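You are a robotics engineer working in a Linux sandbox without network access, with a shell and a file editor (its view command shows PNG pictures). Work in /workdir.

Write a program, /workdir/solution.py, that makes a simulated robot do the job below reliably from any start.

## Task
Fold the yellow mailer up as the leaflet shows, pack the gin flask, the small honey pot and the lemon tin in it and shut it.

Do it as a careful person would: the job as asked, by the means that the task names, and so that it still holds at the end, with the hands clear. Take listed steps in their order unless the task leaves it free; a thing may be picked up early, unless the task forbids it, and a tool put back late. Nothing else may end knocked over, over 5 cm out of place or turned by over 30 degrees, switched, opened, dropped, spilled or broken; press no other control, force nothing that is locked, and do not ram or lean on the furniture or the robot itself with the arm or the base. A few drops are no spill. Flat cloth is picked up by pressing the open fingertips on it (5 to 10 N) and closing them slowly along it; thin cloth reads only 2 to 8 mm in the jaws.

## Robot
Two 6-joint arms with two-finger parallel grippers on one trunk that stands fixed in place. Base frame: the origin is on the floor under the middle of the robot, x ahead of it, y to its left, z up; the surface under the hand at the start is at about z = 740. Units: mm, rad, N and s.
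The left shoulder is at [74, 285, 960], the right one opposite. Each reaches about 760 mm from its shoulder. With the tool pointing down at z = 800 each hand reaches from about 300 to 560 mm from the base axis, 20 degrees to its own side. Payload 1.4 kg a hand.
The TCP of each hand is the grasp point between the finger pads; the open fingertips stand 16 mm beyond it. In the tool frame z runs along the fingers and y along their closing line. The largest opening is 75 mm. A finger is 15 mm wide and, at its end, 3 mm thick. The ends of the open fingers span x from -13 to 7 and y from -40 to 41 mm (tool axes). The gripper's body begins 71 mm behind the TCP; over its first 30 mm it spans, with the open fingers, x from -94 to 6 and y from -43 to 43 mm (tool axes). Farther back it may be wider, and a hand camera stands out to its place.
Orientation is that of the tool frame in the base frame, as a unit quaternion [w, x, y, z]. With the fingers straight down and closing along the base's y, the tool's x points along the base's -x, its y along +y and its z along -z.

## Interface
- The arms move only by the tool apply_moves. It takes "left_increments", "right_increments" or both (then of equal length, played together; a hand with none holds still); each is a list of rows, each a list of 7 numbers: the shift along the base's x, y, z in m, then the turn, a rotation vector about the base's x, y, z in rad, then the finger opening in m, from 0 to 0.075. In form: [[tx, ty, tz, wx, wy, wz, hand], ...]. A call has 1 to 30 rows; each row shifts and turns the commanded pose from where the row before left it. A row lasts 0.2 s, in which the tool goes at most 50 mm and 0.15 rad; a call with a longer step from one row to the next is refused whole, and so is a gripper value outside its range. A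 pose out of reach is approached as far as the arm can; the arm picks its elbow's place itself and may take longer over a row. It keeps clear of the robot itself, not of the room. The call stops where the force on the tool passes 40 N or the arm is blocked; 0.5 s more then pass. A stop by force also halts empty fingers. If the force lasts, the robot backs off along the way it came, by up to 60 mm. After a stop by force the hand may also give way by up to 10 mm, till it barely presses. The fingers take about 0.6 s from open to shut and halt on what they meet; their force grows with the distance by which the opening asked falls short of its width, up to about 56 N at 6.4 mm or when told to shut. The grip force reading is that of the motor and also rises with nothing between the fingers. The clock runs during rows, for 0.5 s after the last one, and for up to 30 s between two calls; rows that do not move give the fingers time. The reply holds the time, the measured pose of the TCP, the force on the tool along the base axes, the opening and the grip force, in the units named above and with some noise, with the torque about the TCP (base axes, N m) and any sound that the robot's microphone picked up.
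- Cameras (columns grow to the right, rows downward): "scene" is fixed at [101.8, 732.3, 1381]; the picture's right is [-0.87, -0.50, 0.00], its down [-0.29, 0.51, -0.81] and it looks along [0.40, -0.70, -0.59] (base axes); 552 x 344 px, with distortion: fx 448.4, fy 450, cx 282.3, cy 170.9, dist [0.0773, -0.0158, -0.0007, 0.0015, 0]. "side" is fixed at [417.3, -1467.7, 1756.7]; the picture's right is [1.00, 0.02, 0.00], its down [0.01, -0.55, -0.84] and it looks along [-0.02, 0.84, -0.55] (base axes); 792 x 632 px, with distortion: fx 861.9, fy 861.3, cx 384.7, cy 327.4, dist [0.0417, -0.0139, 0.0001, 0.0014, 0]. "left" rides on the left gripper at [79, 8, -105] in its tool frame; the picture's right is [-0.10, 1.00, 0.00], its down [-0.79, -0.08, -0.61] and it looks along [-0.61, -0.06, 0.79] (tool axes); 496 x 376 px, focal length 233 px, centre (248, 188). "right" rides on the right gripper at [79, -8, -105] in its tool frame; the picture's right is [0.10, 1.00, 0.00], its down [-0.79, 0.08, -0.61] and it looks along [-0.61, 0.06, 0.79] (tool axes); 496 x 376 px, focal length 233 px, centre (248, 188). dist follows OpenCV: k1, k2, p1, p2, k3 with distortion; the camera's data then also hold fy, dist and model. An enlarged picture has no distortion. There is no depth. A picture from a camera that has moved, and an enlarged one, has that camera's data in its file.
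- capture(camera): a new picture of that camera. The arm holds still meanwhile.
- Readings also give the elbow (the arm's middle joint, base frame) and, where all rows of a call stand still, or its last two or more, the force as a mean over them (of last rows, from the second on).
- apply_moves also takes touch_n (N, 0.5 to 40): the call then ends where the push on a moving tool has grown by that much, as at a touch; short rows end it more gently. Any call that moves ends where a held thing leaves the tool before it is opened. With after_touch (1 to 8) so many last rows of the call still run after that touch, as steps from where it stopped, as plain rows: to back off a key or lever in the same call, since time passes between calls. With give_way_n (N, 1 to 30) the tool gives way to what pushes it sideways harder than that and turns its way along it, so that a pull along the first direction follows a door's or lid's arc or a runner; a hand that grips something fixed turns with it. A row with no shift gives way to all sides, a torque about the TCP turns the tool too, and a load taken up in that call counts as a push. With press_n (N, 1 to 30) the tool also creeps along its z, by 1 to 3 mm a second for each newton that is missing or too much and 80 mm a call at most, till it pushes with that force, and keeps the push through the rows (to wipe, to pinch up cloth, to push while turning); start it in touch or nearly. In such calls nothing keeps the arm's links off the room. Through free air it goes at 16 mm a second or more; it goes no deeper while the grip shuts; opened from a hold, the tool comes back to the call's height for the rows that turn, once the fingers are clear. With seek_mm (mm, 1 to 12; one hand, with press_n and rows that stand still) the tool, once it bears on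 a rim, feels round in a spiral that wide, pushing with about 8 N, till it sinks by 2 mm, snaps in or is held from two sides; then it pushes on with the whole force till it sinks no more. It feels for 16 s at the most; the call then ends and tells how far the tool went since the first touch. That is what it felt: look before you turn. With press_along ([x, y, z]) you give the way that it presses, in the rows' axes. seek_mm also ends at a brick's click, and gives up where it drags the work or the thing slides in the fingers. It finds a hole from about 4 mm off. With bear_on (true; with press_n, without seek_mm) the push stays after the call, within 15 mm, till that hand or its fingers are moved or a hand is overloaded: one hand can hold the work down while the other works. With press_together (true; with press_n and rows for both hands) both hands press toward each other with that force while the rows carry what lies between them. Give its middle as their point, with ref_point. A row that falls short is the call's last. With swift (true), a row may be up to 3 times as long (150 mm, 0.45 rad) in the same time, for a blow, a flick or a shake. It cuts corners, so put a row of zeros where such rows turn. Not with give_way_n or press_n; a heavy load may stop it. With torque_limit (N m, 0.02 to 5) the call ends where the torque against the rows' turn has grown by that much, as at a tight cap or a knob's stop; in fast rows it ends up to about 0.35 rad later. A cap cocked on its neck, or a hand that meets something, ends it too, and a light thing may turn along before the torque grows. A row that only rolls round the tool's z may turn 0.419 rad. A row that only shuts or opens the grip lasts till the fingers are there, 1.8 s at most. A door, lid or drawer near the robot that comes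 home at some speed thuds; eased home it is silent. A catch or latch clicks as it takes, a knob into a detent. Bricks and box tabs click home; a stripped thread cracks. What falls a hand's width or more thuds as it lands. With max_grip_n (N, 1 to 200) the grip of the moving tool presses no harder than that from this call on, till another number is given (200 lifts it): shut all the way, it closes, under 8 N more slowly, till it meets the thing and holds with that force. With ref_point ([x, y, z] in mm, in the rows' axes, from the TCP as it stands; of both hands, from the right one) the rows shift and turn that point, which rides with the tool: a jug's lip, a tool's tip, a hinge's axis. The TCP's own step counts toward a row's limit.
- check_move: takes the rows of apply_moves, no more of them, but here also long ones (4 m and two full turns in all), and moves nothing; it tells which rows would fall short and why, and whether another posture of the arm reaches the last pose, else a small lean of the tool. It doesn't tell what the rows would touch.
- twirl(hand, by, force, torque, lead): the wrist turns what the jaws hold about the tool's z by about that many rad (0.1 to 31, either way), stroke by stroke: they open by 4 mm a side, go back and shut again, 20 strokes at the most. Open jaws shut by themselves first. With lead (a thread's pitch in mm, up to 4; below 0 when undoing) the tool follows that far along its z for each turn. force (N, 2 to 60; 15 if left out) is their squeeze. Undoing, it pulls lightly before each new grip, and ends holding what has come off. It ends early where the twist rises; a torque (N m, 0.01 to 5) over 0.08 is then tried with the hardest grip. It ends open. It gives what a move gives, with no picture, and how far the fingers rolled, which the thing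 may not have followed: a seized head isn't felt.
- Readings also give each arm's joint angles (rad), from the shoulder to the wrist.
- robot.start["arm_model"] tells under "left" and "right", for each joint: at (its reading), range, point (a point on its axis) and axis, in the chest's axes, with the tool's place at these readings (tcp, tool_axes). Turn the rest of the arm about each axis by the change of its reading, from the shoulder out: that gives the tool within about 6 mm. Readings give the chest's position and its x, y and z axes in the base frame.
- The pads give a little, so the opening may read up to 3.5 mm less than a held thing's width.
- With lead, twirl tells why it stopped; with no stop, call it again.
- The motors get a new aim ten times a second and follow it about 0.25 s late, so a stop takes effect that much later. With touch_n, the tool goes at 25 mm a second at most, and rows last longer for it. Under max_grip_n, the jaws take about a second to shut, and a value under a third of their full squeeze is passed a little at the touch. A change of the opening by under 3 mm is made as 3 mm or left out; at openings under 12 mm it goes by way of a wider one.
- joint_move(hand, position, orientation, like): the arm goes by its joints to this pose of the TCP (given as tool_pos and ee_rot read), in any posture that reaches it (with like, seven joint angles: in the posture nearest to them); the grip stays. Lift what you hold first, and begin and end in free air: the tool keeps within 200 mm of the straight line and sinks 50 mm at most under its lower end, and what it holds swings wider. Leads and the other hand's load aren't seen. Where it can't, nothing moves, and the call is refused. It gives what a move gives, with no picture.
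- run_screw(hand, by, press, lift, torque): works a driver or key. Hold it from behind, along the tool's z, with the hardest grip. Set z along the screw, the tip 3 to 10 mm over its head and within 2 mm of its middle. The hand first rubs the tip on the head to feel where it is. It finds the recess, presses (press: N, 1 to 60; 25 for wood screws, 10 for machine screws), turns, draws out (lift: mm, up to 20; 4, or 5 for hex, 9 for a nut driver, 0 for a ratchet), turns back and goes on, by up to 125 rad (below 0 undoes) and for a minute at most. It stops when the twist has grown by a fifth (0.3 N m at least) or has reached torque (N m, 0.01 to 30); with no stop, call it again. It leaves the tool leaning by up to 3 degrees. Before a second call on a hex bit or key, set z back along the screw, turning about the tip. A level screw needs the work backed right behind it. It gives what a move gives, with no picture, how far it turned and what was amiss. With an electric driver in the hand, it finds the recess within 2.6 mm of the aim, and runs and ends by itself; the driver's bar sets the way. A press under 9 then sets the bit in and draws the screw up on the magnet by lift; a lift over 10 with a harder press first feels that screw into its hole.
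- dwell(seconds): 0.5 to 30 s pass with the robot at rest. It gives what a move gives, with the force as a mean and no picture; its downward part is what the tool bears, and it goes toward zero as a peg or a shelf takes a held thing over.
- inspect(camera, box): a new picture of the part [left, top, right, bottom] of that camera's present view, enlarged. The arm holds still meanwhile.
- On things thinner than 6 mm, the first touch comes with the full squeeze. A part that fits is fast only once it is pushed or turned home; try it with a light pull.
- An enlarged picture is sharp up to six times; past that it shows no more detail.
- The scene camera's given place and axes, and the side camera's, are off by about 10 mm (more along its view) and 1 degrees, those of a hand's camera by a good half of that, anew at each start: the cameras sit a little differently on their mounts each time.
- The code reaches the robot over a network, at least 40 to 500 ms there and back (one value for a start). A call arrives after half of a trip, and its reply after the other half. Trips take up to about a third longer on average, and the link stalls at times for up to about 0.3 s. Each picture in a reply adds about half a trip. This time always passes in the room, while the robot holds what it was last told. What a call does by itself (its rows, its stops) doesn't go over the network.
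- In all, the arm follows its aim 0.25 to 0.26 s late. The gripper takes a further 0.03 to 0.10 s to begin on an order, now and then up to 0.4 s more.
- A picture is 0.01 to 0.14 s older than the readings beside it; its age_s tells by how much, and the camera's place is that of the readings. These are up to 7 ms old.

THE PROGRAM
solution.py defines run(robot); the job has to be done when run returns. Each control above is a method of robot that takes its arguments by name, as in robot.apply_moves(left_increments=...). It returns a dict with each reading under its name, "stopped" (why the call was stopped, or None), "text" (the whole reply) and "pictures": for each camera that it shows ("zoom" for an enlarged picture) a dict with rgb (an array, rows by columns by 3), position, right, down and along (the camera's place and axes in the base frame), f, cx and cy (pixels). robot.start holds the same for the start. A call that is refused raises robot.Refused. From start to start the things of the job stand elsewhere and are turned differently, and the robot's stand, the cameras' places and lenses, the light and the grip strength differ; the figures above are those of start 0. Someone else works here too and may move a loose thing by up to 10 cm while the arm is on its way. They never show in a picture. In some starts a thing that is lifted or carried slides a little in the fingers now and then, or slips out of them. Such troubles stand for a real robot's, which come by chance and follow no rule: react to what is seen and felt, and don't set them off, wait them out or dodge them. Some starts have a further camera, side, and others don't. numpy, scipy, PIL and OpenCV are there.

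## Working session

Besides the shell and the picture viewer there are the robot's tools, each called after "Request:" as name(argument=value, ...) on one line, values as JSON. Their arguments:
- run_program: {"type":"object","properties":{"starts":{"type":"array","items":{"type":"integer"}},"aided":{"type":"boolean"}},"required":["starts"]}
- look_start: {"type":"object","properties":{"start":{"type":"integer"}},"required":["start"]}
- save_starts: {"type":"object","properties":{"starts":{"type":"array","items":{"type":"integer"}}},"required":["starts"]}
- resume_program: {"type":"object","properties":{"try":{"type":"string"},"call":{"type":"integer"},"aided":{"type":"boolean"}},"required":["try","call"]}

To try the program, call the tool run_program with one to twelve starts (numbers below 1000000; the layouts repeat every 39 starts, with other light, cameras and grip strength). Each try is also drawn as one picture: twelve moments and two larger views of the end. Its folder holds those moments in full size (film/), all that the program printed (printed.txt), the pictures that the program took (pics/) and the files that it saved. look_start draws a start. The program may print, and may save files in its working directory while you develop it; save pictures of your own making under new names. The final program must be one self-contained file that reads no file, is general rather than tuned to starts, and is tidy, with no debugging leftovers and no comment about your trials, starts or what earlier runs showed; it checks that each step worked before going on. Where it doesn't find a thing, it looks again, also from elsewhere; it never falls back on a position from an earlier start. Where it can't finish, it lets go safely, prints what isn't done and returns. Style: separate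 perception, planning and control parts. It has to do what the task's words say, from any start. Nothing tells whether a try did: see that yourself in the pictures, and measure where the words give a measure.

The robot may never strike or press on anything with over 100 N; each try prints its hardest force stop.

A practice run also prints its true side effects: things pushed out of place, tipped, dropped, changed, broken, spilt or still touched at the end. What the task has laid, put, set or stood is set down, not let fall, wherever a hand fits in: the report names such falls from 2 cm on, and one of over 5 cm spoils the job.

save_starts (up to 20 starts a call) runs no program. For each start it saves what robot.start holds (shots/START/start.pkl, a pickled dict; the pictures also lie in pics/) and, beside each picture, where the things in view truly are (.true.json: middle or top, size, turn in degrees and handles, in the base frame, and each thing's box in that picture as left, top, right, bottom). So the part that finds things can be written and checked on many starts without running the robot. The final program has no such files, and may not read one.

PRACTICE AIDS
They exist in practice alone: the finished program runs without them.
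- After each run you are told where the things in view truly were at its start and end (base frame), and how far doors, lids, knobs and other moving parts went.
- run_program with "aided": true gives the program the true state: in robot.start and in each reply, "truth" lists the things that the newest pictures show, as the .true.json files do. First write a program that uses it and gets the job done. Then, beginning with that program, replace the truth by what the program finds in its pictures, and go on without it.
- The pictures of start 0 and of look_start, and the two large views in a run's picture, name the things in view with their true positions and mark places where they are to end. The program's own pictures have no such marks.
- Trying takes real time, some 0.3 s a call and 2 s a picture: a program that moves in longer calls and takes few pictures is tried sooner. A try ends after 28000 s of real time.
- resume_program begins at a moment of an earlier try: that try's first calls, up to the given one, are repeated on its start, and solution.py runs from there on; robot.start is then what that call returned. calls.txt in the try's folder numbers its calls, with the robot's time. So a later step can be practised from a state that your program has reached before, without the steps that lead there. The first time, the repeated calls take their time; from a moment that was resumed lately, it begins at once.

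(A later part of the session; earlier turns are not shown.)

```bash
cd /workdir && cat src/60_control.py
```

```text
# ======================================================================================
# Control
# ======================================================================================

class Hand:
    """The state of one arm's control. Its soft joints are led by their friction and the wanted push."""
    STIFFNESS = vec(80, 80, 80, 12, 10, 10) * 1000
    FRICTION = vec(5, 11, 9, 7.5, 7, 5.5) / 1000

    def __init__(self, side, reading):
        self.arm, self.name = ARMS[side], NAMES[side]
        self.calibration = Calibration(self.arm)
        self.lag, self.bias, self.load = self.FRICTION.copy(), np.zeros(6), None
        self.read(reading)
        self.reset(self.width)

    def read(self, reading):
        self.joints = np.array(reading[self.name + '_joint angles'])[Arm.JOINTS]
        self.width = reading[self.name + '_width']
        self.push = np.array(reading[self.name + '_contact_force'])

    def true_joints(self):
        return self.joints + self.calibration.offsets(self.joints) - Calibration.PLAY * self.slack

    def reset(self, width):
        """Take up the arm where it is, as the robot does after a stop."""
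        self.command, self.slack, self.bias = self.joints.copy(), np.zeros(6), np.zeros(6)
        self.doubt = 0.6
        self.rebase(width)

    def rebase(self, width):
        self.q = self.true_joints()
        self.goal = Goal(*self.arm.pose(self.q), width, NO_FORCE)

    def tip(self, at=NO_FORCE):
        place, turn = self.pose()
        return place + turn @ at

    def pose(self):
        return self.arm.pose(self.true_joints())

    def holds(self):
        """Whether the load is still between the fingers."""
        return self.width > self.load.thing.size[1] - 8

    def opening(self, width):
        """How far the fingers stand apart when told this width."""
        return np.maximum(width, self.load.thing.size[1] if self.load else 0)

    def spheres(self, q, width):
        return self.arm.spheres(q, self.opening(width))

    def give(self, direction, at):
        """How many mm the hand gives way per newton along a direction."""
        levers = self.arm.levers(self.q, self.goal.place + self.goal.turn @ at)
        return ((levers @ direction) ** 2 / self.STIFFNESS).sum()

    def commands(self, path, forces):
        """Joint commands that make the arm follow these true joint angles and push with these forces."""
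        slack, slacks = self.slack, []
        for step in np.diff(np.vstack([self.q, path]), axis=0):
            slack = np.clip(slack + step / 0.002, -1, 1)
            slacks.append(slack)
        torque = (self.arm.levers(path) @ forces[..., None])[..., 0]
        readings = path - self.calibration.offsets(path - self.calibration.offsets(path))
        commands = readings + (self.lag + Calibration.PLAY) * slacks + self.bias + torque / self.STIFFNESS
        return np.clip(commands, Arm.LOW + 0.015, Arm.HIGH - 0.015), slack

    def adapt(self):
        """Learn friction and sag from where a free move ended, and after a stop what the robot took for its command."""
        error = np.clip(self.command - self.joints - self.lag * self.slack - self.bias, -0.06, 0.06)
        self.command, self.doubt = self.command - self.doubt * error, self.doubt / (1 + self.doubt)
        error = np.clip(error, -0.012, 0.012)
        self.lag = np.clip(self.lag + 0.07 * error * self.slack, 0.3 * self.FRICTION, 2.2 * self.FRICTION)
        self.bias = self.bias + 0.07 * error


class Rig:
    """Moves the two hands along checked paths and takes pictures with their cameras."""
    ROOM, GAP, SPARE = -0.01, -2, 0

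    def __init__(self, robot):
        self.robot, self.world, self.heard, self.hiccups = robot, World(), '', 0
        self.hands, self.tries = {side: Hand(side, robot.start) for side in NAMES}, collections.Counter()

    def hull(self, side):
        hand = self.hands[side]
        return hand.spheres(hand.q, hand.goal.width)

    def move(self, goals, step=25, hold=0, free=False, **options):
        """Lead the hands through their waypoints, side by side; free says that nothing is touched."""
        goals = {side: way if isinstance(way, list) else [way] for side, way in goals.items()}
        last = {side: self.hands[side].goal for side in goals}
        rows = {side: [] for side in goals}
        for k in range(max(map(len, goals.values()))):
            ahead = {side: way[min(k, len(way) - 1)].after(last[side]) for side, way in goals.items()}
            twist = {side: vector_of(ahead[side].turn @ last[side].turn.T) for side in goals}
            count = max(max(norm(ahead[side].place - last[side].place) / step, norm(twist[side]) / 0.11,
                            norm(ahead[side].force - last[side].force) / 5, 1) for side in goals)
            share = np.linspace(0, 1, int(np.ceil(count)) + 1)[1:]
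            for side, (a, b) in ((side, (last[side], ahead[side])) for side in goals):
                rows[side].append((a.place + share[:, None] * (b.place - a.place),
                                   spin(unit(twist[side]), share * norm(twist[side])) @ a.turn,
                                   np.full(len(share), b.width), a.force + share[:, None] * (b.force - a.force)))
            last = ahead
        plans = {}
        for side, parts in rows.items():
            places, turns, widths, forces = (np.concatenate(part) for part in zip(*parts))
            path, room = ARMS[side].solve(places, turns)
            if room.min() < self.ROOM and room[room.argmin():].min() < room[0] - 1e-3 or room[-1] < self.ROOM:
                raise Infeasible(f'the {NAMES[side]} hand cannot reach')
            plans[side] = path, widths, forces
        self.check(plans)
        self.play(plans, last, hold, free, options)

    def check(self, plans):
        hulls = {side: self.hands[side].spheres(*plans[side][:2]) if side in plans else self.hull(side) for side in NAMES}
        gaps = {'the other arm': arm_gap(hulls[RIGHT], hulls[LEFT]) - 4}
        for side, (path, _, forces) in plans.items():
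            commands = self.hands[side].commands(path, forces)[0]
            gaps[f'the robot with its {NAMES[side]} hand'] = body_gap(ARMS[side], commands) - self.SPARE
            gaps[f'the counter with its {NAMES[side]} hand'] = counter_gap(hulls[side]) - self.SPARE
            gaps[f'a fixture with its {NAMES[side]} hand'] = clearance(hulls[side], RADII, self.world.fixtures) - 6 - self.SPARE
        for what, gap in gaps.items():
            if gap.min() < min(self.GAP, gap[0] - 1) or gap[-1] < min(self.GAP, gap[0]):
                raise Infeasible('a move would meet ' + what)

    def router(self, side, width):
        hand = self.hands[side]
        return Router(hand.arm, hand.calibration.offsets(hand.q), hand.opening(width), self.world.solids(), self.hull(-side), hand.load)

    def travel(self, side, goal):
        """Bring a hand to a pose through free air, round whatever is in the way."""
        hand = self.hands[side]
        goal = replace(goal, force=NO_FORCE).after(hand.goal)
        end, room = hand.arm.solve(goal.place, goal.turn)
        router = self.router(side, goal.width)
        self.require(room > self.ROOM, f'the {hand.name} hand cannot reach', Infeasible)
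        self.require(router.gaps(end) > self.GAP - 4 and body_gap(hand.arm, end - router.offsets) > self.SPARE,
                     f'the {hand.name} hand has no room', Infeasible)
        stops = self.route(router, hand.q, end)
        if stops is None:
            raise Infeasible(f'the {hand.name} hand finds no free way')
        path = np.vstack([router.line(a, b)[1:] for a, b in zip([hand.q] + stops, stops)])
        self.play({side: (path, np.full(len(path), goal.width), np.zeros((len(path), 3)))}, {side: goal}, 0, True, {})

    def route(self, router, start, end):
        return router.route(start, end)

    def play(self, plans, goals, hold, free, options):
        """Turn joint paths into rows and send them."""
        commands, slacks, rows = {}, {}, []
        for side, (path, widths, forces) in plans.items():
            hand = self.hands[side]
            commands[side], slacks[side] = hand.commands(path, forces)
            places, turns = hand.arm.pose(np.vstack([hand.command, commands[side]]))
            shifts = np.diff(places - TIP * turns[..., 2], axis=0) / 1000
            twists = vector_of(turns[1:] @ np.swapaxes(turns[:-1], 1, 2))
            rows.append(np.column_stack([shifts, twists, np.clip(widths, 0, OPEN) / 1000]))
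        rows = np.stack(rows, 1)
        parts = np.maximum(norm(rows[..., :3]) / 0.049, norm(rows[..., 3:6]) / 0.148).max(1).astype(int) + 1
        rows[..., :6] /= parts[:, None, None]
        rows = np.concatenate([np.repeat(rows, parts, 0)] + [rows[-1:] * np.eye(7)[6]] * hold)
        for first in range(0, len(rows), 30):
            stop = self.send({side: rows[first:first + 30, k].tolist() for k, side in enumerate(plans)}, options)
            if stop:
                return self.play(*self.remainder(stop, plans, goals, free), hold, False, options)
        self.hiccups = 0
        for side, hand in ((side, self.hands[side]) for side in plans):
            hand.command, hand.slack, hand.q, hand.goal = commands[side][-1], slacks[side], plans[side][0][-1], goals[side]
            if free:
                hand.adapt()

    def send(self, rows, options):
        """Send rows; tells what stopped them, if anything did."""
        try:
            reply = self.robot.apply_moves(**{NAMES[side] + '_increments': part for side, part in rows.items()}, **options)
        except self.robot.Refused as refusal:
            raise Setback(f'a move was refused ({refusal})') from refusal
        for hand in self.hands.values():
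            hand.read(reply)
            if f'{hand.name} hand out of reach' in reply['text']:
                hand.doubt = 0.9
        self.heard += ' '.join(line for line in reply['text'].split('\n') if line.startswith('heard'))
        return reply['stopped']

    def remainder(self, stop, plans, goals, free):
        """What is left of a move that was stopped.

        It goes on where card only snapped out of the jaws, and more gently where a wanted push came out too hard.
        """
        snapped = 'held thing' in stop and not any(hand.load for hand in self.hands.values())
        pressed = 'force' in stop and not free and any(norm(goals.get(side, hand.goal).force) > 4 for side, hand in self.hands.items())
        count, share = max(len(path) for path, _, _ in plans.values()), 0.7 if pressed else 1
        plans, goals = dict(plans), dict(goals)
        for side, hand in self.hands.items():
            q, goal = hand.q, goals.get(side, hand.goal)
            hand.reset(goal.width)
            if side not in plans:
                q, goal = (hand.q, replace(hand.goal, force=goal.force)) if pressed else (q, goal)
                plans[side] = [np.array([part] * count) for part in (q, goal.width, goal.force)]
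            goals[side] = replace(goal, force=share * goal.force)
        self.hiccups += 1
        if self.hiccups > 3 - pressed or not (snapped or pressed):
            raise Setback(stop.split(' (the readings')[0])
        done = sum(norm(plans[side][0] - hand.q) for side, hand in self.hands.items()).argmin()
        return {side: (path[done:], widths[done:], share * forces[done:]) for side, (path, widths, forces) in plans.items()}, goals

    def settle(self, side, tolerance=1.8):
        """Repeat the last free waypoint until the hand stands on it."""
        hand = self.hands[side]
        for _ in range(3):
            error = norm(hand.tip() - hand.goal.place)
            if error < tolerance:
                return
            if error > 25:
                raise Setback(f'the {hand.name} hand is held up')
            hand.q, hand.doubt = hand.true_joints(), max(hand.doubt, 0.4 * (error > 4))
            self.move({side: Goal()}, free=True)

    def view(self, side, picture=None):
        """What a hand's camera sees now."""
        hand, other = self.hands[side], self.hands[-side]
        picture = picture or self.robot.capture(camera=hand.name)['pictures'][hand.name]
        q = other.true_joints()
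        joints = other.arm.chain(q)[2]
        limbs = np.vstack([np.linspace(joints[k], joints[k + 1], 7) for k in (1, 2)])
        spheres = [np.c_[other.arm.spheres(q, other.width), RADII], np.insert(limbs, 3, 45, 1)]
        if hand.load:
            spheres.append(hand.load.spheres(*hand.pose()))
        return View(picture, hand.calibration, hand.slack, hand.width, np.vstack(spheres))

    def look(self, side, unsure, shift=3., free=False):
        """Bring what is known of the mailer up to date; unsure gives the creases that may be far off.

        A free hand that sees the mailer well refines its calibration too.
        """
        mailer, hand, view = self.world.mailer, self.hands[side], self.view(side)
        doubt = {**doubts(mailer, shift), **unsure}
        fit = Fit(mailer, doubt, [view])
        self.require(fit.quality > 0.35 or fit.expected < 25, 'the mailer is not as expected')
        if free and fit.quality > 0.7 and fit.found > 40:
            before = hand.true_joints()
            fit = Fit(mailer, doubt, [view], learn=True)
            fit.teach()
            hand.q = hand.q + hand.true_joints() - before
            hand.goal = Goal(*hand.arm.pose(hand.q)).after(hand.goal)
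        self.world.mailer = fit.mailer

    def pose(self, side):
        """Where a hand truly is."""
        return self.hands[side].pose()

    def expect(self, mailer):
        self.world.mailer = mailer

    def confirm(self, condition):
        return condition

    def require(self, condition, complaint, kind=Setback):
        if not (condition if kind is Infeasible else self.confirm(condition)):
            raise kind(complaint)

    def spot(self, side, name):
        """Look closely at a thing that a hand is about to take; tells how far it is from where it was."""
        world, view = self.world, self.view(side)
        thing, colours = world.things.pop(name), Colours(view, world)
        found = polish(thing, [colours])
        if norm(found.foot - thing.foot) > 8 or colours.match(found)[0] < 0.5:
            found = find_things(world.unpacked(), [view], world).get(name)
        self.require(found and norm(found.foot - thing.foot) < 140, f'the {name} is not where it was')
        world.things[name] = found
        return norm(found.foot - thing.foot)

    def keep_clear(self, side, goals, blocks, fingers=True):
        """Make sure that at these waypoints the arm touches none of the blocks, with its fingers or apart from them."""
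        hand = self.hands[side]
        goals = [goal.after(hand.goal) for goal in goals]
        q, _ = hand.arm.solve(np.array([goal.place for goal in goals]), np.array([goal.turn for goal in goals]))
        parts = fingers | ~FINGER
        gaps = clearance(hand.spheres(q, [goal.width for goal in goals])[:, parts], RADII[parts], blocks)
        self.require(gaps.min() > self.GAP + self.SPARE / 3, 'the hand has no room', Infeasible)


class Rehearsal(Rig):
    """Goes through a skill without moving, to learn whether it can be done and what room it takes."""

    def __init__(self, rig, pose=None, things=()):
        world = rig.world
        self.world = replace(world, mailer=world.mailer.at(*(world.mailer.pose if pose is None else pose)), packed=dict(world.packed),
                             things={name: thing for name, thing in world.things.items() if name in things})
        self.hands, self.heard, self.trace = {side: copy.copy(hand) for side, hand in rig.hands.items()}, '', []
        self.ROOM, self.SPARE = (0.035, 3) if pose is None else (0.07, 10)
        self.expect(self.world.mailer)
        for side, hand in self.hands.items() if pose is not None else ():
            hand.goal = resting(side)
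            hand.q = hand.arm.solve(hand.goal.place, hand.goal.turn)[0]

    def passes(self, skill):
        try:
            skill(self)
        except Infeasible:
            return False
        return True

    def swept(self):
        """Spheres round all that came low over the counter: x, y, z, radius."""
        parts = [np.insert(part.rim(), 3, 8, 1) if isinstance(part, Mailer) else part for part in self.trace]
        spheres = np.vstack(parts)
        return spheres[spheres[:, 2] - spheres[:, 3] < TABLE + 60]

    def route(self, router, start, end):
        return [end]

    def travel(self, side, goal):
        count = len(self.trace)
        super().travel(side, goal)
        self.trace[count] = self.trace[count][-len(RADII):]

    def play(self, plans, goals, hold, free, options):
        for side, (path, widths, _) in plans.items():
            hand = self.hands[side]
            hand.q, hand.goal = path[-1], goals[side]
            centres = hand.spheres(path, widths).reshape(-1, 3)
            self.trace.append(np.column_stack([centres, np.tile(RADII, len(path))]))

    def expect(self, mailer):
        self.world.mailer = mailer
        self.trace.append(mailer)

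    def pose(self, side):
        return self.hands[side].goal.place, self.hands[side].goal.turn

    def settle(self, side, tolerance=None):
        pass

    def look(self, side, unsure, shift=None, free=None):
        pass

    def spot(self, side, name):
        return 0

    def confirm(self, condition):
        return True


class Stance:
    """One hand at one end of the mailer.

    Skills are written in the mailer's frame, for its right end. A stance mirrors them to the
    left end, and with flip from front to back.
    """

    def __init__(self, rig, side, end=None, flip=1):
        self.rig, self.side, self.end, self.flip, self.hand = rig, side, end or side, flip, rig.hands[side]
        self.handed = vec(1, self.end * flip, 1)

    @property
    def frame(self):
        return self.rig.world.mailer.turn * [self.end, self.flip, 1]

    @property
    def now(self):
        """The hand's last waypoint."""
        goal, frame = self.hand.goal, self.frame
        return Goal((goal.place - self.rig.world.mailer.centre) @ frame, frame.T @ goal.turn * self.handed, goal.width)

    def lag(self):
        """The way from the hand to its last waypoint."""
        return (self.hand.goal.place - self.rig.pose(self.side)[0]) @ self.frame

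    def outward(self, goal):
        """A waypoint of this stance in the base frame."""
        frame, centre = self.frame, self.rig.world.mailer.centre
        maps = dict(place=lambda v: centre + frame @ v, turn=lambda v: frame @ v * self.handed,
                    force=lambda v: frame @ v, at=lambda v: v * self.handed)
        return replace(goal, **{key: f(getattr(goal, key)) for key, f in maps.items() if getattr(goal, key) is not None})

    def crease(self, name):
        if self.flip < 0:
            name = name.replace('front', 'back') if 'front' in name else name.replace('back', 'front')
        return name if name in PANELS else name + ENDS[self.end]

    def angle(self, name):
        return self.rig.world.mailer.angles[self.crease(name)]

    def expect(self, angles):
        self.rig.expect(self.rig.world.mailer.bent({self.crease(name): angle for name, angle in angles.items()}))

    def look(self, unsure=(), shift=3., free=False):
        self.rig.look(self.side, {self.crease(name): doubt for name, doubt in dict(unsure).items()}, shift, free)

    def move(self, *goals, **options):
        self.rig.move({self.side: [self.outward(goal) for goal in goals]}, **options)

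    def travel(self, goal):
        self.rig.travel(self.side, self.outward(goal))

    def approach(self, aim, unsure=(), shift=3., exact=True):
        """Travel to the waypoint that aim() gives and look; if exact, stand where it then is."""
        self.travel(aim())
        self.look(unsure, shift, free=True)
        if exact:
            self.move(aim(), free=True)
            self.rig.settle(self.side)

    def pinch(self, low, high, what):
        """Shut the fingers and make sure by their opening that they hold something."""
        self.move(Goal(width=0), hold=3, max_grip_n=200)
        self.rig.require(low < self.hand.width < high, f'the fingers missed {what}')

    def release(self, width, distance):
        self.move(Goal(width=width, force=NO_FORCE), hold=2)
        self.move(self.now.back(distance))

    def keep_clear(self, goals, panels, fingers=True):
        blocks = [block for block in self.rig.world.mailer.blocks() if block.name.startswith(panels)]
        self.rig.keep_clear(self.side, [self.outward(goal) for goal in goals], blocks, fingers)

    def follow(self, steps, force=0., most=16.):
        """Push through waypoints, each with its direction, as hard as it takes to keep up with them."""
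        for goal, direction in steps:
            self.move(replace(goal, force=force * direction), step=6)
            at = NO_FORCE if goal.at is None else goal.at * self.handed
            lag = (self.outward(goal).place - self.hand.tip(at)) @ self.frame @ direction
            force = np.clip(force + 0.8 * lag / self.hand.give(self.frame @ direction, at), 0, most)
        return force


def together(rig, moves, **options):
    """Move both hands at once; moves gives the waypoints for each stance."""
    rig.move({stance.side: [stance.outward(goal) for goal in goals] for stance, goals in moves.items()}, **options)
```

```bash
cd /workdir && cat src/50_plan.py
```

```text
# ======================================================================================
# Planning: what stands where, and free ways between
# ======================================================================================

@dataclass
class World:
    """All that is known about the counter."""
    mailer: Mailer = None
    things: dict = field(default_factory=dict)
    fixtures: list = field(default_factory=list)
    counter: tuple = (150., 900., -700., 700.)
    packed: dict = field(default_factory=dict)
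    slipped: dict = field(default_factory=dict)

    def unpacked(self):
        return [name for name in SIZES if name not in self.packed]

    def on_counter(self, points, margin):
        front, back, right, left = self.counter
        x, y = points[..., 0], points[..., 1]
        return (x > front + margin) & (x < back - margin) & (y > right + margin) & (y < left - margin)

    def solids(self, mailer=True, but=None):
        blocks = self.fixtures + [thing.block() for name, thing in self.things.items() if name != but]
        return blocks + (self.mailer.blocks() if mailer and self.mailer else [])


def clearance(centres, radii, blocks):
    """For each set of spheres, the gap to the nearest block."""
    if not blocks:
        return np.full(centres.shape[:-2], 1e3)
    turns = np.array([block.turn for block in blocks], 'f4')
    origins = np.array([block.centre @ block.turn for block in blocks], 'f4').ravel()
    halves = np.array([block.half for block in blocks], 'f4').ravel()
    local = centres.reshape(-1, 3).astype('f4') @ np.hstack(turns) - origins
    outside = np.maximum(np.abs(local) - halves, 0).reshape(*centres.shape[:-1], -1, 3)
    return (np.sqrt(np.einsum('...i,...i', outside, outside).min(-1)) - radii).min(-1)


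def arm_gap(a, b):
    """The gap between the hulls of the two arms, less what the robot keeps free round the wrists."""
    radii = RADII + 11 * (HULL[:, 0] > 0)
    squares = (a * a).sum(-1)[..., :, None] + (b * b).sum(-1)[..., None, :] - 2 * a @ np.swapaxes(b, -1, -2)
    return (np.sqrt(np.maximum(squares, 0)) - radii[:, None] - radii).min((-1, -2))


def body_gap(arm, q):
    """At these joint readings, the hand's gap to the zones round trunk and shoulder that the robot keeps it out of."""
    place, turn = arm.pose(q)
    centres, radii = place[..., None, :] + arm.guard[:, :3] @ np.swapaxes(turn, -1, -2), arm.guard[:, 3]
    column = (norm(centres[..., :2] - arm.foot[:2]) - radii).min(-1) - 88
    return np.minimum(column, clearance(centres, radii, [GUARDED]) - 5)


def counter_gap(centres):
    """How far all of a hand but its fingers is above the counter."""
    return (centres[..., ~FINGER, 2] - RADII[~FINGER]).min(-1) - TABLE - 2


class Router:
    """Finds a way for one arm, straight in its joints or over a few stops, that touches nothing."""
    MARGIN = 14
    LEVERS = vec(420, 450, 350, 230, 190, 90)
    LOW, HIGH = Arm.LOW + vec(0.05, 0.05, 0.45, 0.05, 0.25, 0.05), Arm.HIGH - vec(0.05, 0.05, 0.05, 0.05, 0.25, 0.05)

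    def __init__(self, arm, offsets, width, blocks, other, load=None):
        self.arm, self.offsets, self.width, self.blocks, self.other, self.load = arm, offsets, width, blocks, other, load
        self.ends = self.tight = None

    def gaps(self, q):
        centres = self.arm.spheres(q, self.width)
        gap = np.minimum(clearance(centres, RADII, self.blocks), (centres[..., 2] - RADII).min(-1) - TABLE)
        if self.load:
            carried = self.load.spheres(*self.arm.pose(q))
            gap = np.minimum(gap, clearance(carried[..., :3], carried[..., 3], self.blocks))
            gap = np.minimum(gap, (carried[..., 2] - carried[..., 3]).min(-1) - TABLE)
        return np.minimum(gap, np.minimum(body_gap(self.arm, q - self.offsets), arm_gap(centres, self.other) - 8) + 6)

    def line(self, a, b):
        count = int(np.abs(b - a) @ self.LEVERS / 26) + 1
        return a + (b - a) * np.linspace(0, 1, count + 1)[:, None]

    def reach(self, a, b):
        """How far the arm gets on the line from a to b; the margin is waived near the ends of the route."""
        q = self.line(a, b)
        away = norm(self.arm.pose(q)[0][:, None] - self.ends)
        free = self.gaps(q) >= np.minimum(self.MARGIN, (self.tight - 2 + 0.2 * away).min(1))
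        return b if free.all() else q[max(free.argmin() - 1, 0)]

    def route(self, start, end):
        """The stops, as joint angles, on a way from start to end; or None."""
        ends = np.array([start, end])
        (self.ends, turns), self.tight = self.arm.pose(ends), self.gaps(ends)
        if self.reach(start, end) is end:
            return [end]
        trees = [[start]], [[end]]
        for tree, place, turn in zip(trees, self.ends, turns):
            shifts = [h * Z - d * turn[:, 2] for d, h in ((0, 50), (0, 130), (60, 0), (60, 70), (120, 0))]
            stops, room = self.arm.solve(place + np.array(shifts), np.array([turn] * len(shifts)))
            tree += [tree[0] + [self.reach(tree[0][0], stop)] for stop in stops[room > 0.02]]
        pairs = sorted(itertools.product(*trees), key=lambda pair: self.length(pair[0] + pair[1][::-1]))
        stops = next((a + b[::-1] for a, b in pairs[:20] if self.reach(a[-1], b[-1]) is b[-1]), None) or self.search(trees)
        return stops and self.shorten(stops)[1:]

    def length(self, stops):
        return norm(np.diff(stops, axis=0) * self.LEVERS).sum()

    def search(self, trees):
        """Grow branches from both ends until they meet."""
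        def nearest(tree, q):
            return tree[int(norm((vec(*(branch[-1] for branch in tree)) - q) * self.LEVERS).argmin())]

        random = np.random.default_rng(0)
        for k in range(900):
            tree, other = trees[k % 2], trees[1 - k % 2]
            aim = np.clip(tree[random.integers(len(tree))][-1] + 0.3 * random.normal(size=6), self.LOW, self.HIGH)
            branch = nearest(tree, aim)
            tree.append(branch + [self.reach(branch[-1], aim)])
            meeting = nearest(other, tree[-1][-1])
            if self.reach(tree[-1][-1], meeting[-1]) is meeting[-1]:
                return (tree[-1] + meeting[::-1])[::1 - 2 * (k % 2)]
        return None

    def shorten(self, stops):
        """Pull each stop toward its neighbours as far as the way stays free, or leave it out."""
        for _ in range(3):
            kept = stops[:1]
            for stop, after in zip(stops[1:-1], stops[2:]):
                if self.reach(kept[-1], after) is not after:
                    pulled = (stop + share * ((kept[-1] + after) / 2 - stop) for share in (0.5, 0.2))
                    kept.append(next((q for q in pulled if self.reach(kept[-1], q) is q and self.reach(q, after) is after), stop))
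            stops = kept + stops[-1:]
        return stops


def viewpoints(arm, target, turns, distances):
    """Hand poses whose camera sees the target in the free upper part of its picture."""
    turns = np.array([turn for turn in turns for _ in distances])
    reach = np.tile(distances, len(turns) // len(distances))[:, None]
    places = target - reach * (turns @ unit(vec(-0.4, 0, 1))) - turns @ arm.camera[0]
    return places, turns

def attitudes(side, yaw, pitch):
    """Hand orientations to look from, those nearest to the given one first."""
    triples = itertools.product((0, 30, -30, 50, 70, 90, -60), (10, 25, 40, -10), (0, 25, -25))
    triples = sorted(triples, key=lambda t: abs(t[0] - yaw) + 1.5 * abs(t[1] - pitch) + 1.5 * abs(t[2]))
    return [tool(side * yaw, pitch, side * roll) for yaw, pitch, roll in triples]


# ======================================================================================
# Planning: where to lay the mailer and the things
# ======================================================================================

def pose_gap(a, b):
    """How far apart two poses of the mailer are, roughly in mm at its rim."""
    return norm(a[..., :2] - b[..., :2]) + 3 * np.abs(wrap(a[..., 2] - b[..., 2]))


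def pose_line(a, b):
    """Poses that lead from a to b."""
    change = np.r_[b[:2] - a[:2], wrap(b[2] - a[2])]
    return a + change * np.linspace(0, 1, int(pose_gap(a, b) / 22) + 2)[1:, None]


def placed(points, poses):
    """Points of the mailer's frame, at each of these poses."""
    return points @ np.swapaxes(about(Z, poses[:, 2]), 1, 2) + (poses * [1, 1, 0] + (TABLE + CARD / 2) * Z)[:, None]


def pose_room(world, poses):
    """The room that the mailer, folded as it is, has at each pose: to the fixtures and on the counter."""
    corners = np.vstack([np.vstack([o, (o + np.roll(o, 1, 0)) / 2]) for o in world.mailer.at(0, 0, 0).outlines()])
    rim = placed(corners - (TABLE + CARD / 2) * Z, poses)
    support = placed(PANELS['base'][3], poses)[..., 0].min(1) - world.counter[0] + 25
    return np.minimum(clearance(rim, 0, world.fixtures + [TRUNK]), support)


def poses_near(world, wanted):
    """The poses at which the mailer has room, those nearest to the wanted one first."""
    offsets = np.array(list(itertools.product(range(-60, 101, 20), range(-200, 121, 25), range(-40, 41, 10))), float)
    poses = wanted + offsets
    poses = poses[np.argsort(pose_gap(poses, wanted) + 0.5 * np.abs(offsets[:, 0]))]
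    for chunk in np.array_split(poses, 16):
        yield from chunk[pose_room(world, chunk) > 14]


def slides(world, target):
    """Ways to slide the mailer to a pose without meeting a fixture, as arrays of poses; the shortest first."""
    start = world.mailer.pose
    least = min(6, pose_room(world, start[None])[0] - 1)
    middle = pose_line(start, target)
    middle = middle[len(middle) // 2]
    stops = [middle + offset for offset in itertools.product(range(-120, 81, 40), range(-160, 161, 40), (-30, 0, 30))]
    stops += [np.r_[start[:2], target[2]], np.r_[target[:2], start[2]]]
    stops.sort(key=lambda stop: pose_gap(start, stop) + pose_gap(stop, target))
    for legs in [[target]] + [[stop, target] for stop in stops]:
        poses = np.vstack([pose_line(a, b) for a, b in zip([start] + legs, legs)])
        if pose_room(world, poses).min() >= least:
            yield poses


def grasp_of(thing, yaw, pitch):
    """The hand round a thing; for the flask, yaw counts from the way its cap points."""
    flask = thing.name == 'flask'
    middle = thing.foot + about(Z, thing.yaw) @ vec(-7 * flask, 0, thing.size[2] / 2 + 1)
    return Goal(middle, tool(yaw + thing.yaw * flask, pitch), min(OPEN, thing.size[1] + 24), at=-6 * Z)


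def grips_of(name, side, pitches):
    yaws = (0, 180) if name == 'flask' else side * vec(15, 45, -15, 75, -45, 105)
    return [(yaw, pitch) for pitch in pitches for yaw in yaws]


class Load:
    """A held thing: where it was taken from, and how it sits in the hand that took it at this pose."""

    def __init__(self, thing, place, turn):
        self.thing, self.turn, self.foot = thing, turn, (thing.foot - place) @ turn * [1, 0, 1]
        counts, inner = np.ceil(thing.size / 20).astype(int), thing.size / 2 - 9
        points = np.array(list(itertools.product(*map(np.linspace, -inner, inner, counts + 1))))
        if thing.name != 'flask':
            points[:, :2] *= np.minimum(inner[0] / np.maximum(norm(points[:, :2]), 1), 1)[:, None]
        block = thing.block()
        self.points = self.foot + (points @ block.turn.T + block.centre - thing.foot) @ turn

    def spheres(self, place, turn):
        return np.insert(place[..., None, :] + self.points @ np.swapaxes(turn, -1, -2), 3, 9, -1)


def room_for(thing, swept):
    """The gap between a thing and some spheres."""
    return (thing.block().distance(swept[:, :3]) - swept[:, 3]).min(initial=1e3)


def parking_places(world, thing, swept, busy):
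    """Free places for a thing, clear of the swept spheres and best well away from the busy point."""
    spots = np.array([(x, y, TABLE) for x in range(230, 600, 25) for y in range(-550, 551, 25)], float)
    spots = spots[world.on_counter(spots, 30 + thing.size[0] / 2)]
    radius = norm(thing.size[:2]) / 2
    spots = spots[clearance(spots[:, None] + 15 * Z, radius, world.solids(but=thing.name)) > 35]
    cost = norm(spots - thing.foot) + np.abs(spots[:, 0] - 380) + 4 * np.maximum(370 - norm(spots[:, :2] - busy), 0)
    for spot in spots[np.argsort(cost)]:
        if (norm(swept[:, :2] - spot[:2]) - swept[:, 3]).min(initial=1e3) > radius + 20:
            yield spot


# ======================================================================================
# Planning: hand poses on the mailer, in its frame and for its right end
# ======================================================================================

@dataclass
class Goal:
    """A waypoint of a hand; what is left out stays. at is the point of the hand that goes to place."""
    place: np.ndarray = None
    turn: np.ndarray = None
    width: float = None
    force: np.ndarray = None
    at: np.ndarray = None

    def __post_init__(self):
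        for name in ('place', 'force', 'at'):
            if getattr(self, name) is not None:
                setattr(self, name, np.asarray(getattr(self, name), float))

    def after(self, last):
        """This waypoint in full, for the point between the fingertips."""
        turn = last.turn if self.turn is None else self.turn
        place = last.place if self.place is None else self.place - (0 if self.at is None else turn @ self.at)
        return Goal(place, turn, last.width if self.width is None else self.width,
                    last.force if self.force is None else self.force)

    def moved(self, shift, **changes):
        return replace(self, place=self.place + shift, **changes)

    def back(self, distance, **changes):
        """The same waypoint, drawn back along the fingers."""
        return self.moved(-distance * self.turn[:, 2], **changes)

    def swung(self, point, axis, degrees, **changes):
        turn = about(axis, degrees)
        return replace(self, place=point + turn @ (self.place - point), turn=turn @ self.turn, **changes)


NO_FORCE = np.zeros(3)


def resting(side):
    return Goal((320, -300 * side, 950), tool(0, 10), OPEN, NO_FORCE)


def facing(yaw=0, pitch=0, roll=0):
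    """As tool, for a hand that faces the lid."""
    return tool(yaw + 90, pitch, roll)


def leaning(pitch, roll):
    return about(Y, roll) @ facing(0, pitch)


def on_panel(name, angles, point, along, camera, **rest):
    """Fingertips at a point of a panel's flat coordinates, with the fingers and the camera in its plane."""
    turn, origin = folded(name, angles)
    return Goal(origin + turn @ vec(*point), turn @ axes(vec(*along, 0), vec(*camera, 0)), **rest)


def outside_of(name, angles, point, gap=CARD / 2):
    """A point just off a panel's outer face, and the direction that folds the panel further."""
    turn, origin = folded(name, angles)
    return origin + turn @ vec(*point, -gap), turn[:, 2]


def round_crease(crease, y, angle, radius, inward=0., onward=0., gap=0., **rest):
    """A fingertip on an arc about a crease along y, pushing toward the crease and along the arc."""
    out, ahead = vec(cos(angle), 0, sin(angle)), vec(-sin(angle), 0, cos(angle))
    return Goal(vec(crease, y, 0) + radius * out - gap * ahead, force=onward * ahead - inward * out, **rest)


def on_ear(wall, rise, fold, pitch, along=26, up=24):
    """A pinch on the upright ear of the front (-1) or back (1) wall, which has risen by some degrees."""
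    place = (90 + up * cos(fold), wall * (54 + along * cos(rise) - up * sin(rise)), along * sin(rise) + up * cos(rise))
    return Goal(place, facing(0, pitch), 30, at=-2 * Z)


def on_front_wall(rise, slant, width=None):
    """A pinch on the front wall's free edge, with the hand slanted toward the wall's end."""
    return on_panel('front', {'front': rise}, (55, -96, 0), (-sin(slant), cos(slant)), (1, 0), width=width)


def on_inner_wall(outer, top, inner, radius, gap=CARD / 2):
    return outside_of('innerR', {'outerR': outer, 'topR': top, 'innerR': inner}, (158.2 + radius, 0), gap)


def outer_tip_at(place, roll, width, **rest):
    """The outer finger's lowest corner at a place beside the middle of a side wall."""
    return Goal(np.asarray(place) - 4 * Y, leaning(35, roll), width, at=(5, -width / 2, 0), **rest)


def astride_wall(outer, inner, **rest):
    """The outer fingertip at one place and the inner one at another."""
    span = inner - np.asarray(outer)
    return outer_tip_at(outer, bearing(-span[0], span[2]), norm(span), **rest)



def on_wing(fold, lid=0, twist=None, at=(100, 176), slant=62, **rest):
    """A pinch on a wing, from above and outside; twist is the fold that the hand is turned for, if another."""
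    def pinch(angle):
        return on_panel('wingR', {'back': 90, 'lid': lid, 'wingR': angle}, (*at, 0),
                        (-sin(slant), -cos(slant)), (cos(slant), -sin(slant)), **rest)

    return replace(pinch(fold), turn=pinch(fold if twist is None else twist).turn)


def round_flap(fold):
    """A fingertip's place on the outer face of a flap of the lid: beyond its crease, and ahead of the lid."""
    return max(-28, 34 * cos(fold) + CARD / 2 * sin(fold)), 34 * sin(fold) - CARD / 2 * cos(fold) + 3 * max(0, -cos(fold))


def round_wing(fold, lid, behind, **rest):
    """One fingertip on the outer face of a folding wing, and the other so far behind the lid."""
    beyond, ahead = round_flap(fold)
    return on_panel('lid', {'back': 90, 'lid': lid}, (82 + beyond, 172, (ahead - behind) / 2),
                    (-sin(66), -cos(66)), (cos(66), -sin(66)), width=ahead + behind, **rest)


def on_tuck(fold, lid, twist=None, **rest):
    """A pinch on the tuck flap, as on_wing."""
    def pinch(angle):
        return on_panel('tuck', {'back': 90, 'lid': lid, 'tuck': angle}, (38, 248, 0),
                        (-cos(70), -sin(70)), (sin(70), -cos(70)), **rest)

    return replace(pinch(fold), turn=pinch(fold if twist is None else twist).turn)


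def behind_lid(lid, along, gap, slant, tilt, width, **rest):
    """The rear fingertip just off the lid's outer face; the fingers slant toward its middle and tilt away from its plane."""
    angles = {'back': 90, 'lid': lid}
    attitude = about(X, lid + 90 - tilt) @ axes(vec(-sin(slant), -cos(slant), 0), vec(cos(slant), -sin(slant), 0))
    return Goal(outside_of('lid', angles, (0, along), gap)[0], attitude, width, at=(5, -width / 2, 0), **rest)


def round_tuck(fold, lid, behind, slant, tilt, **rest):
    """One fingertip on the outer face of the folding tuck flap, and the other so far behind the lid."""
    beyond, ahead = round_flap(fold)
    width = (ahead + behind) / cos(tilt)
    return behind_lid(lid, 216.7 + beyond - width * sin(tilt), behind, slant, tilt, width, **rest)


def on_lid(lid, gap=CARD / 2, weight=0., x=30):
    """Shut fingers on the lid near its front edge, bearing down on it."""
    place, _ = outside_of('lid', {'back': 90, 'lid': lid}, (x, 192), gap + 3 * cos(lid))
    return Goal(place, facing(90, 35), 0, -weight * Z, 4 * X)
```

```bash
cd /workdir && cat src/90_job.py src/76_walls.py
```

```text
# ======================================================================================
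# The job
# ======================================================================================

MOST_STEPS, MOST_SETBACKS, MOST_REPEATS = 70, 10, 14


@dataclass
class Work:
    """A step of the job: the ways to do it, the mailer's best pose for it, and how near to that is near enough."""
    name: str
    ways: list
    pose: tuple
    slack: float = 30.
    makeshifts: object = ()
    things: tuple = ()


def first_ear_ways():
    """Every way to crease an ear, for a blank that lies askew."""
    braces = list(itertools.product((90, 45, 0, 135, -45, 180, -90, -135), (35, 15)))
    for brace, pitch, flip, wall, side, end in itertools.product(braces, (0, 15, 30), (1, -1), (-1, 1), NAMES, ENDS):
        yield partial(crease_ear, side=side, end=end, flip=flip, wall=wall, pitch=pitch, brace=brace)


def folding_work(mailer):
    """The next step toward an open tray with both sides locked, or None."""
    angles, locked, square = mailer.angles, mailer.locked, (410, 0, -90)
    if locked:
        return Work('lock the second side', [partial(lock_second_side, side=-locked[0])], square) if len(locked) == 1 else None
    ears = [partial(crease_ear, side=end, end=end, flip=1, wall=wall, pitch=pitch)
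            for pitch in (0, 15) for end in ENDS for wall in (-1, 1)
            if angles[f'{WALLS[wall]} ear{ENDS[end]}'] < 72 and abs(angles[WALLS[wall]]) < 12]
    flaps = [partial(crease_flap, side=end, pitch=pitch) for pitch in (0, 15) for end in ENDS
             if sum(angles[name + ENDS[end]] for name in ('outer', 'top', 'inner')) < 10]
    if len(ears) == 8:
        return Work('crease the first ear', ears, square, makeshifts=first_ear_ways())
    if ears or flaps:
        return Work('crease the ears and flaps', ears + flaps, square, 60)
    if angles['front'] < 33:
        return Work('crease the front wall', [partial(crease_front_wall, side=side, strokes=strokes)
                                              for strokes in FRONT_STROKES for side in (LEFT, RIGHT)], square)
    begun = [end for end, mark in ENDS.items() if angles['outer' + mark] > 25]
    return Work('lock the first side', [partial(lock_first_side, side=side, strokes=strokes, slant=slant)
                                        for slant in (25, 42) for strokes in BACK_STROKES for side in begun or NAMES], square)


def packing_work(rig):
    """The next step toward having all things in the tray, or None."""
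    world = rig.world
    if 'flask' in world.packed and world.packed['flask'][1] < 15:
        return Work('make room before the flask', [partial(make_room, side=side, pitch=pitch)
                                                   for pitch in (10, 20, 0) for side in NAMES], (395, 0, -45), 300)
    for name in world.unpacked():
        rig.require(name in world.things, f'the {name} was not found')
        side, flask = RIGHT if world.things[name].y < 0 else LEFT, name == 'flask'
        grips = handy_grips(rig, side, name, PACKING_PITCHES[name])
        if not grips:
            return Work(f'fetch the {name}', [plan_parking(rig, name, Rehearsal(rig).swept())], world.mailer.pose, things=SIZES)
        ways = [partial(pack_flask, side=side, grip=grip) if flask else partial(pack_round, side=side, name=name, grip=grip)
                for grip in grips]
        return Work(f'pack the {name}', ways, (395, 0, -90 - side * (45 if flask else 30)), 150, things=[name])
    return None


def shutting_work(mailer):
    """The next step toward a shut lid, or None."""
    angles, square = mailer.angles, (402, 0, -90)
    wings = {end: angles['wing' + mark] for end, mark in ENDS.items()}
    if angles['lid'] > 62 and angles['tuck'] > 78:
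        return Work('press the lid home', [partial(press_lid, side=side) for side in NAMES], square, 300) if angles['lid'] < 87 else None
    if angles['lid'] < 25:
        if min(wings.values()) < 25:
            return Work('crease the wings', [partial(twist_wings)], square)
        if angles['tuck'] < 30:
            return Work('crease the tuck flap', [partial(twist_tuck, side=side) for side in NAMES], square)
        if min(wings.values()) < 72:
            return Work('fold a wing in', [partial(fold_wing, side=end) for end in ENDS if wings[end] < 72], square)
    return Work('shut the lid', [partial(shut_lid, side=side, slant=slant, tilt=tilt)
                                 for tilt in (14, 7) for slant in (32, 42) for side in NAMES], square)


def next_work(rig):
    return folding_work(rig.world.mailer) or packing_work(rig) or shutting_work(rig.world.mailer)


def handles(mailer):
    """The ways to take hold of the mailer and slide it, the plainest first."""
    sides = [(side, end) for end in ENDS for side in (end, -end)]
    sides.sort(key=lambda pair: -pair[0] * pair[1] * sin(-mailer.yaw))
    if mailer.locked:
        return [partial(slide_by_side, side=side, end=end, pitch=pitch)
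                for pitch in (46, 35, 20) for side, end in sides if end in mailer.locked]
    ears = [(side, end, wall) for wall in sorted(WALLS, key=lambda wall: mailer.angles[WALLS[wall]] > 12)
            for side, end in sides if mailer.angles[f'{WALLS[wall]} ear{ENDS[end]}'] > 72]
    return [partial(slide_by_ear, side=side, end=end, flip=flip, wall=wall * flip, pitch=pitch)
            for flip in (1, -1) for pitch in (10, 30, -10) for side, end, wall in ears]


def signature(way):
    return way.func, *(value for value in way.keywords.values() if isinstance(value, (int, str)))


def first_feasible(rig, ways, pose=None, things=()):
    """The first way that passes its rehearsal; ways that were tried again and again come last."""
    ways = sorted(filter(None, ways), key=lambda way: rig.tries[signature(way)] // 2)
    return next((way for way in ways if Rehearsal(rig, pose, things).passes(way)), None)


def plan_slide(rig, target):
    """A slide that takes the mailer to the target, or at least a good part of the way."""
    paths = list(itertools.islice(slides(rig.world, target), 4))
    cuts = [poses[:int(np.ceil(share * len(poses)))] for share in (1, 0.7, 0.45, 0.25) for poses in paths]
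    return first_feasible(rig, (partial(handle, poses=poses) for poses in cuts for handle in handles(rig.world.mailer)
                                if pose_gap(rig.world.mailer.pose, poses[-1]) > 8))


def plan_work(rig, work):
    """The work itself if it can be done where the mailer lies, or else a slide to where it can."""
    world, wanted, dead_ends = rig.world, vec(*work.pose), 0
    here = first_feasible(rig, work.ways, things=work.things)
    for target in itertools.islice(poses_near(world, wanted), 60 * bool(handles(world.mailer))):
        if dead_ends > 2 or here and pose_gap(world.mailer.pose, wanted) < pose_gap(target, wanted) + work.slack:
            break
        if first_feasible(rig, work.ways, target, work.things):
            slide = plan_slide(rig, target)
            if slide:
                return slide
            dead_ends += 1
    skill = here or first_feasible(rig, work.makeshifts)
    rig.require(skill, f'no way was found to {work.name}', Infeasible)
    return skill


def handy_grips(rig, side, name, pitches):
    """The grips with which a hand can take a thing where it is."""
    return [grip for grip in grips_of(name, side, pitches)
            if Rehearsal(rig, things=SIZES).passes(partial(pick, side=side, name=name, yaw=grip[0], pitch=grip[1]))]


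def plan_parking(rig, name, swept):
    """A way to set a thing down clear of the swept spheres, where it is easy to take again."""
    world, thing = rig.world, rig.world.things[name]
    for side in sorted(NAMES, key=lambda side: side * thing.y):
        grips = handy_grips(rig, side, name, (10, 0, 25, 40, 50))
        for spot in itertools.islice(parking_places(world, thing, swept, vec(410, 0)), 40 * bool(grips)):
            for grip, heading in itertools.product(grips[:3], side * vec(15, 50, -20)):
                flask = name == 'flask'
                target = Thing(name, *spot[:2], heading - grip[0] * flask)
                way = partial(park, side=side, name=name, grip=grip, target=target, yaw=grip[0] if flask else heading)
                handy = grasp_of(target, way.keywords['yaw'], 5).after(rig.hands[side].goal)
                if ARMS[side].solve(handy.place, handy.turn)[1] > 0.15 and Rehearsal(rig, things=SIZES).passes(way):
                    return way
    return None


def plan(rig, work):
    """The next skill to run: first of all, whatever stands in the way of the work is set aside."""
    skill = plan_work(rig, work)
    subjects = work.things if skill in work.ways else ()
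    rehearsal = Rehearsal(rig, things=subjects)
    rehearsal.passes(skill)
    swept = rehearsal.swept()
    blocking = [name for name, thing in rig.world.things.items() if name not in subjects and room_for(thing, swept) < 8]
    return next(filter(None, (plan_parking(rig, name, swept) for name in blocking)), skill)


def let_go(rig):
    """Put back what is held; open both hands where they are, without pushing, and draw them back."""
    for side, hand in rig.hands.items():
        with contextlib.suppress(Setback):
            hand.rebase(hand.goal.width)
            rig.move({side: Goal()})
            if hand.load and hand.holds():
                put_back(rig, side)
            elif hand.load:
                rig.world.slipped[hand.load.thing.name] = rig.world.mailer.local(hand.tip(hand.load.foot))[:2]
    for side, hand in rig.hands.items():
        with contextlib.suppress(Setback):
            hand.load = None
            rig.move({side: Goal(width=min(OPEN, hand.width + 14))}, hold=3, max_grip_n=200)
            if hand.goal.place[2] < TABLE + 240:
                rig.move({side: hand.goal.back(50)}, step=12)


def left_undone(world):
    """In words, what is still to do."""
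    mailer = world.mailer
    parts = ['folding the mailer up'] * (not mailer or len(mailer.locked) < 2)
    parts += [f'packing the {name}' for name in world.unpacked()]
    return parts + ['shutting the lid'] * bool(parts or shutting_work(mailer))


def run(robot):
    rig, setbacks, surveyed, repeats = Rig(robot), 0, False, collections.Counter()
    for _ in range(MOST_STEPS):
        doing, skill = 'look round', None
        try:
            (take_stock if surveyed else survey)(rig)
            surveyed, work = True, next_work(rig)
            if work is None or setbacks >= MOST_SETBACKS:
                break
            doing = work.name
            repeats[doing] += 1
            if repeats[doing] > MOST_REPEATS:
                break
            skill = plan(rig, work)
            rig.tries[signature(skill)] += skill in work.ways
            skill(rig)
        except Setback as setback:
            print(f'Setback while trying to {doing}: {setback}.')
            setbacks += 1
            if skill and skill not in work.ways:
                rig.tries[signature(skill)] += 1
            let_go(rig)
            if setbacks > MOST_SETBACKS:
                break
    undone = left_undone(rig.world)
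    print('Not done: ' + ', '.join(undone) + '.' if undone else 'The mailer is folded, packed and shut.')

# ======================================================================================
# Skills: standing the walls and locking the sides
# ======================================================================================

FRONT_STROKES = ([(-20, 46), (-14, 94)], [(-8, 46), (-4, 94)], [(-14, 28), (-6, 61), (-4, 94)], [(-24, 28), (-16, 61), (-12, 94)])
SPLAY = 9
BACK_STROKES = ([(45, 43), (52, 90)], [(44, 26), (48, 60), (52, 90)])


def swing_wall(stance, wall, to, weight, splay=0.):
    """Turn a wall about its crease by the ear that the hand holds; splay turns the ear outward meanwhile."""
    start, rise = stance.now, stance.angle(WALLS[wall])
    hinge = vec(90, 54 * wall, 0), vec(0, cos(rise), wall * sin(rise))
    shares = np.linspace(0, 1, int(abs(to - rise) / 6) + 2)[1:]
    stance.move(*[start.swung(*hinge, splay * min(2 * share, 1)).swung(hinge[0], wall * X, share * (to - rise), force=-weight * Z)
                  for share in shares], step=10)
    stance.expect({WALLS[wall]: to, WALLS[wall] + ' ear': 90 - splay})


def relay(stance, wall, strokes, **last_grip):
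    """Raise a wall by its ears in strokes (the hand's pitch and the wall's angle at the end), the hands taking turns.

    The given stance makes the last grip; its stroke is left to the caller.
    """
    strokes = [(pitch, to) for pitch, to in strokes[:-1] if to > stance.angle(WALLS[wall]) + 8] + strokes[-1:]
    turns, before = (stance, Stance(stance.rig, -stance.side)), None
    for left, (pitch, to) in zip(range(len(strokes) - 1, -1, -1), strokes):
        pinch_ear(turns[left % 2], wall, pitch - wall * (to - stance.angle(WALLS[wall])), **({} if left else last_grip))
        if before:
            before.release(28, 48)
        if left:
            before = turns[left % 2]
            swing_wall(before, wall, to, 4)
            before.look({WALLS[wall]: 5}, shift=8)


def crease_front_wall(rig, side, strokes):
    """Fold the front wall right up and let it spring back half way."""
    stance = Stance(rig, side)
    relay(stance, -1, strokes)
    swing_wall(stance, -1, 94, 5)
    swing_wall(stance, -1, 58, 0)
    stance.release(28, 55)
    stance.expect({'front': 45})


def stand_walls(worker, holder, strokes, slant):
    """Stand both walls up. The holder ends holding a back ear, and the front wall's ear wedged beside it."""
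    relay(holder, 1, strokes, along=17.5, up=19)
    worker.approach(lambda: on_front_wall(worker.angle('front'), slant, 30).back(32), {'front': 5})
    worker.move(on_front_wall(worker.angle('front'), slant), step=12)
    worker.pinch(0.8, 5.5, 'the front wall')
    worker.move(*[on_front_wall(rise, slant) for rise in np.linspace(worker.angle('front'), 89, 7)[1:]], step=8)
    worker.expect({'front': 90})
    swing_wall(holder, 1, 90.5, 4, SPLAY)
    holder.move(Goal(force=-12 * Z))
    worker.release(40, 40)
    worker.expect({'back': 88})
    worker.look({'front': 12})
    worker.rig.require(worker.angle('front') > 80, 'the front wall did not stay up')


def crease_side(worker):
    """Stand the outer wall up and bend its top over, from under the inner wall; let it spring back."""
    def step(outer, top, inner, radius, roll):
        place, direction = on_inner_wall(outer, top, inner, radius)
        return outer_tip_at(place, roll, 44), direction

    worker.approach(lambda: outer_tip_at((232, 0, 34), 42, 44), shift=1.5, exact=False)
    worker.move(outer_tip_at((226, 0, 5), 42, 44), free=True)
    worker.rig.settle(worker.side)
    worker.move(outer_tip_at((208, 0, 5), 42, 44), step(0, 14, 0, 42, 42)[0], step=6)
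    rising = [(0, 14, 0, 42, 42), (10, 36, 3, 39, 42), (45, 42, 6, 36, 35), (90, 48, 8, 36, 25), (92, 92, 10, 36, 15)]
    worker.follow([step(*key) for key in between(rising, (1, 2, 2, 2))], 0.3)
    falling = between([(92, 90, 10, 36, 15), (42, 35, 0, 36, 35)], [6])
    worker.move(*[step(*key)[0] for key in falling], Goal(force=NO_FORCE), step=15)
    worker.move(worker.now.back(45))
    worker.expect({'outer': 46, 'top': 45, 'inner': 3})


def roll_side(worker):
    """With a finger on either side, roll the inner wall over the ears and squeeze it home."""
    def inside(*shape):
        return on_inner_wall(*shape, 2.5)[0]

    def lead(*shape, **rest):
        return astride_wall(inside(*shape, 34) + (48, 0, -34), inside(*shape, 34), **rest)

    def shape():
        return vec(*map(worker.angle, ('outer', 'top', 'inner')))

    worker.approach(lambda: lead(*shape() - (10, 8, 4)).moved(30 * Z), dict(outer=7, top=9, inner=7), 1, exact=False)
    worker.move(lead(*shape() - (10, 8, 4)), free=True)
    worker.rig.settle(worker.side)
    worker.move(*[lead(*key, force=(-1, 0, -1)) for key in between([shape(), (88, 80, max(6, shape()[2]))], [3])], step=6)
    rolling = [(30, 85, 6, 35), (30, 95, 12, 36), (28, 97, 25, 38), (26, 97, 40, 40), (22, 95, 58, 43)]
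    worker.move(*[astride_wall((95, 0, height), inside(90, *key), force=(-1, 0, -2)) for height, *key in rolling
                  if key[1] >= min(shape()[2], 58)], step=6)
    worker.expect(LOCKED)
    worker.rig.heard = ''
    worker.rig.require(norm(worker.lag()) < 20, 'the inner wall did not roll over')
    worker.rig.require(any(squeeze_side(worker) for _ in range(3)), 'the tabs did not click')
    mailer = worker.rig.world.mailer
    worker.rig.expect(replace(mailer, locked=(*mailer.locked, worker.end)))
    worker.move(Goal((90, -10, 45), facing(0, 30), 26), Goal((90, -10, 78)))


def squeeze_side(worker):
    """Squeeze the two walls together and bear down on them; tells whether the tabs clicked."""
    def clicked():
        return worker.rig.confirm('click' in worker.rig.heard)

    worker.move(outer_tip_at((97, 0, 18), -5, 26, force=NO_FORCE), hold=2, max_grip_n=200)
    worker.move(outer_tip_at((97, 0, 18), -5, 14), hold=1)
    worker.move(Goal(width=0), hold=3)
    worker.move(Goal(width=0), hold=3, max_grip_n=10)
    for weight in (8, 13, 17, 21):
        if not clicked():
            worker.move(Goal(force=-weight * Z), hold=1)
    worker.move(Goal(force=NO_FORCE), max_grip_n=200)
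    worker.move(Goal(width=26), hold=3)
    return clicked()


def pinch_side(holder, pitch=46):
    holder.approach(lambda: Goal((90, -12, 36), facing(0, pitch), 30).back(45))
    holder.move(Goal((90, -12, 36)), step=12)
    holder.pinch(6, 12, 'a side wall')


def lock_first_side(rig, side, strokes, slant):
    worker, holder = Stance(rig, side), Stance(rig, -side)
    stand_walls(worker, holder, strokes, slant)
    if worker.angle('outer') < 25:
        crease_side(worker)
    roll_side(worker)
    holder.move(holder.now.swung(vec(90, 54, 0), Z, -SPLAY - 3, force=NO_FORCE), step=5)
    holder.expect({'back ear': 90})
    holder.release(18, 48)


def lock_second_side(rig, side):
    worker, holder = Stance(rig, side), Stance(rig, -side)
    pinch_side(holder)
    holder.move(Goal(force=-5 * Z))
    if worker.angle('outer') < 25:
        worker.approach(lambda: Goal((115, -20, 60), leaning(25, 35), 0), shift=1.5, exact=False)
        pokes = [(x, y, 28) for y in (-20, 18) for x in (110, 80, 110)]
        worker.move(*map(Goal, pokes), Goal((125, 0, 60)), step=12)
        crease_side(worker)
    roll_side(worker)
    holder.release(30, 50)


def slide_by_side(rig, side, end, pitch, poses):
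    stance = Stance(rig, side, end)
    rest(rig, -side)
    pinch_side(stance, pitch)
    drag(stance, poses)
    stance.release(30, 45)
```

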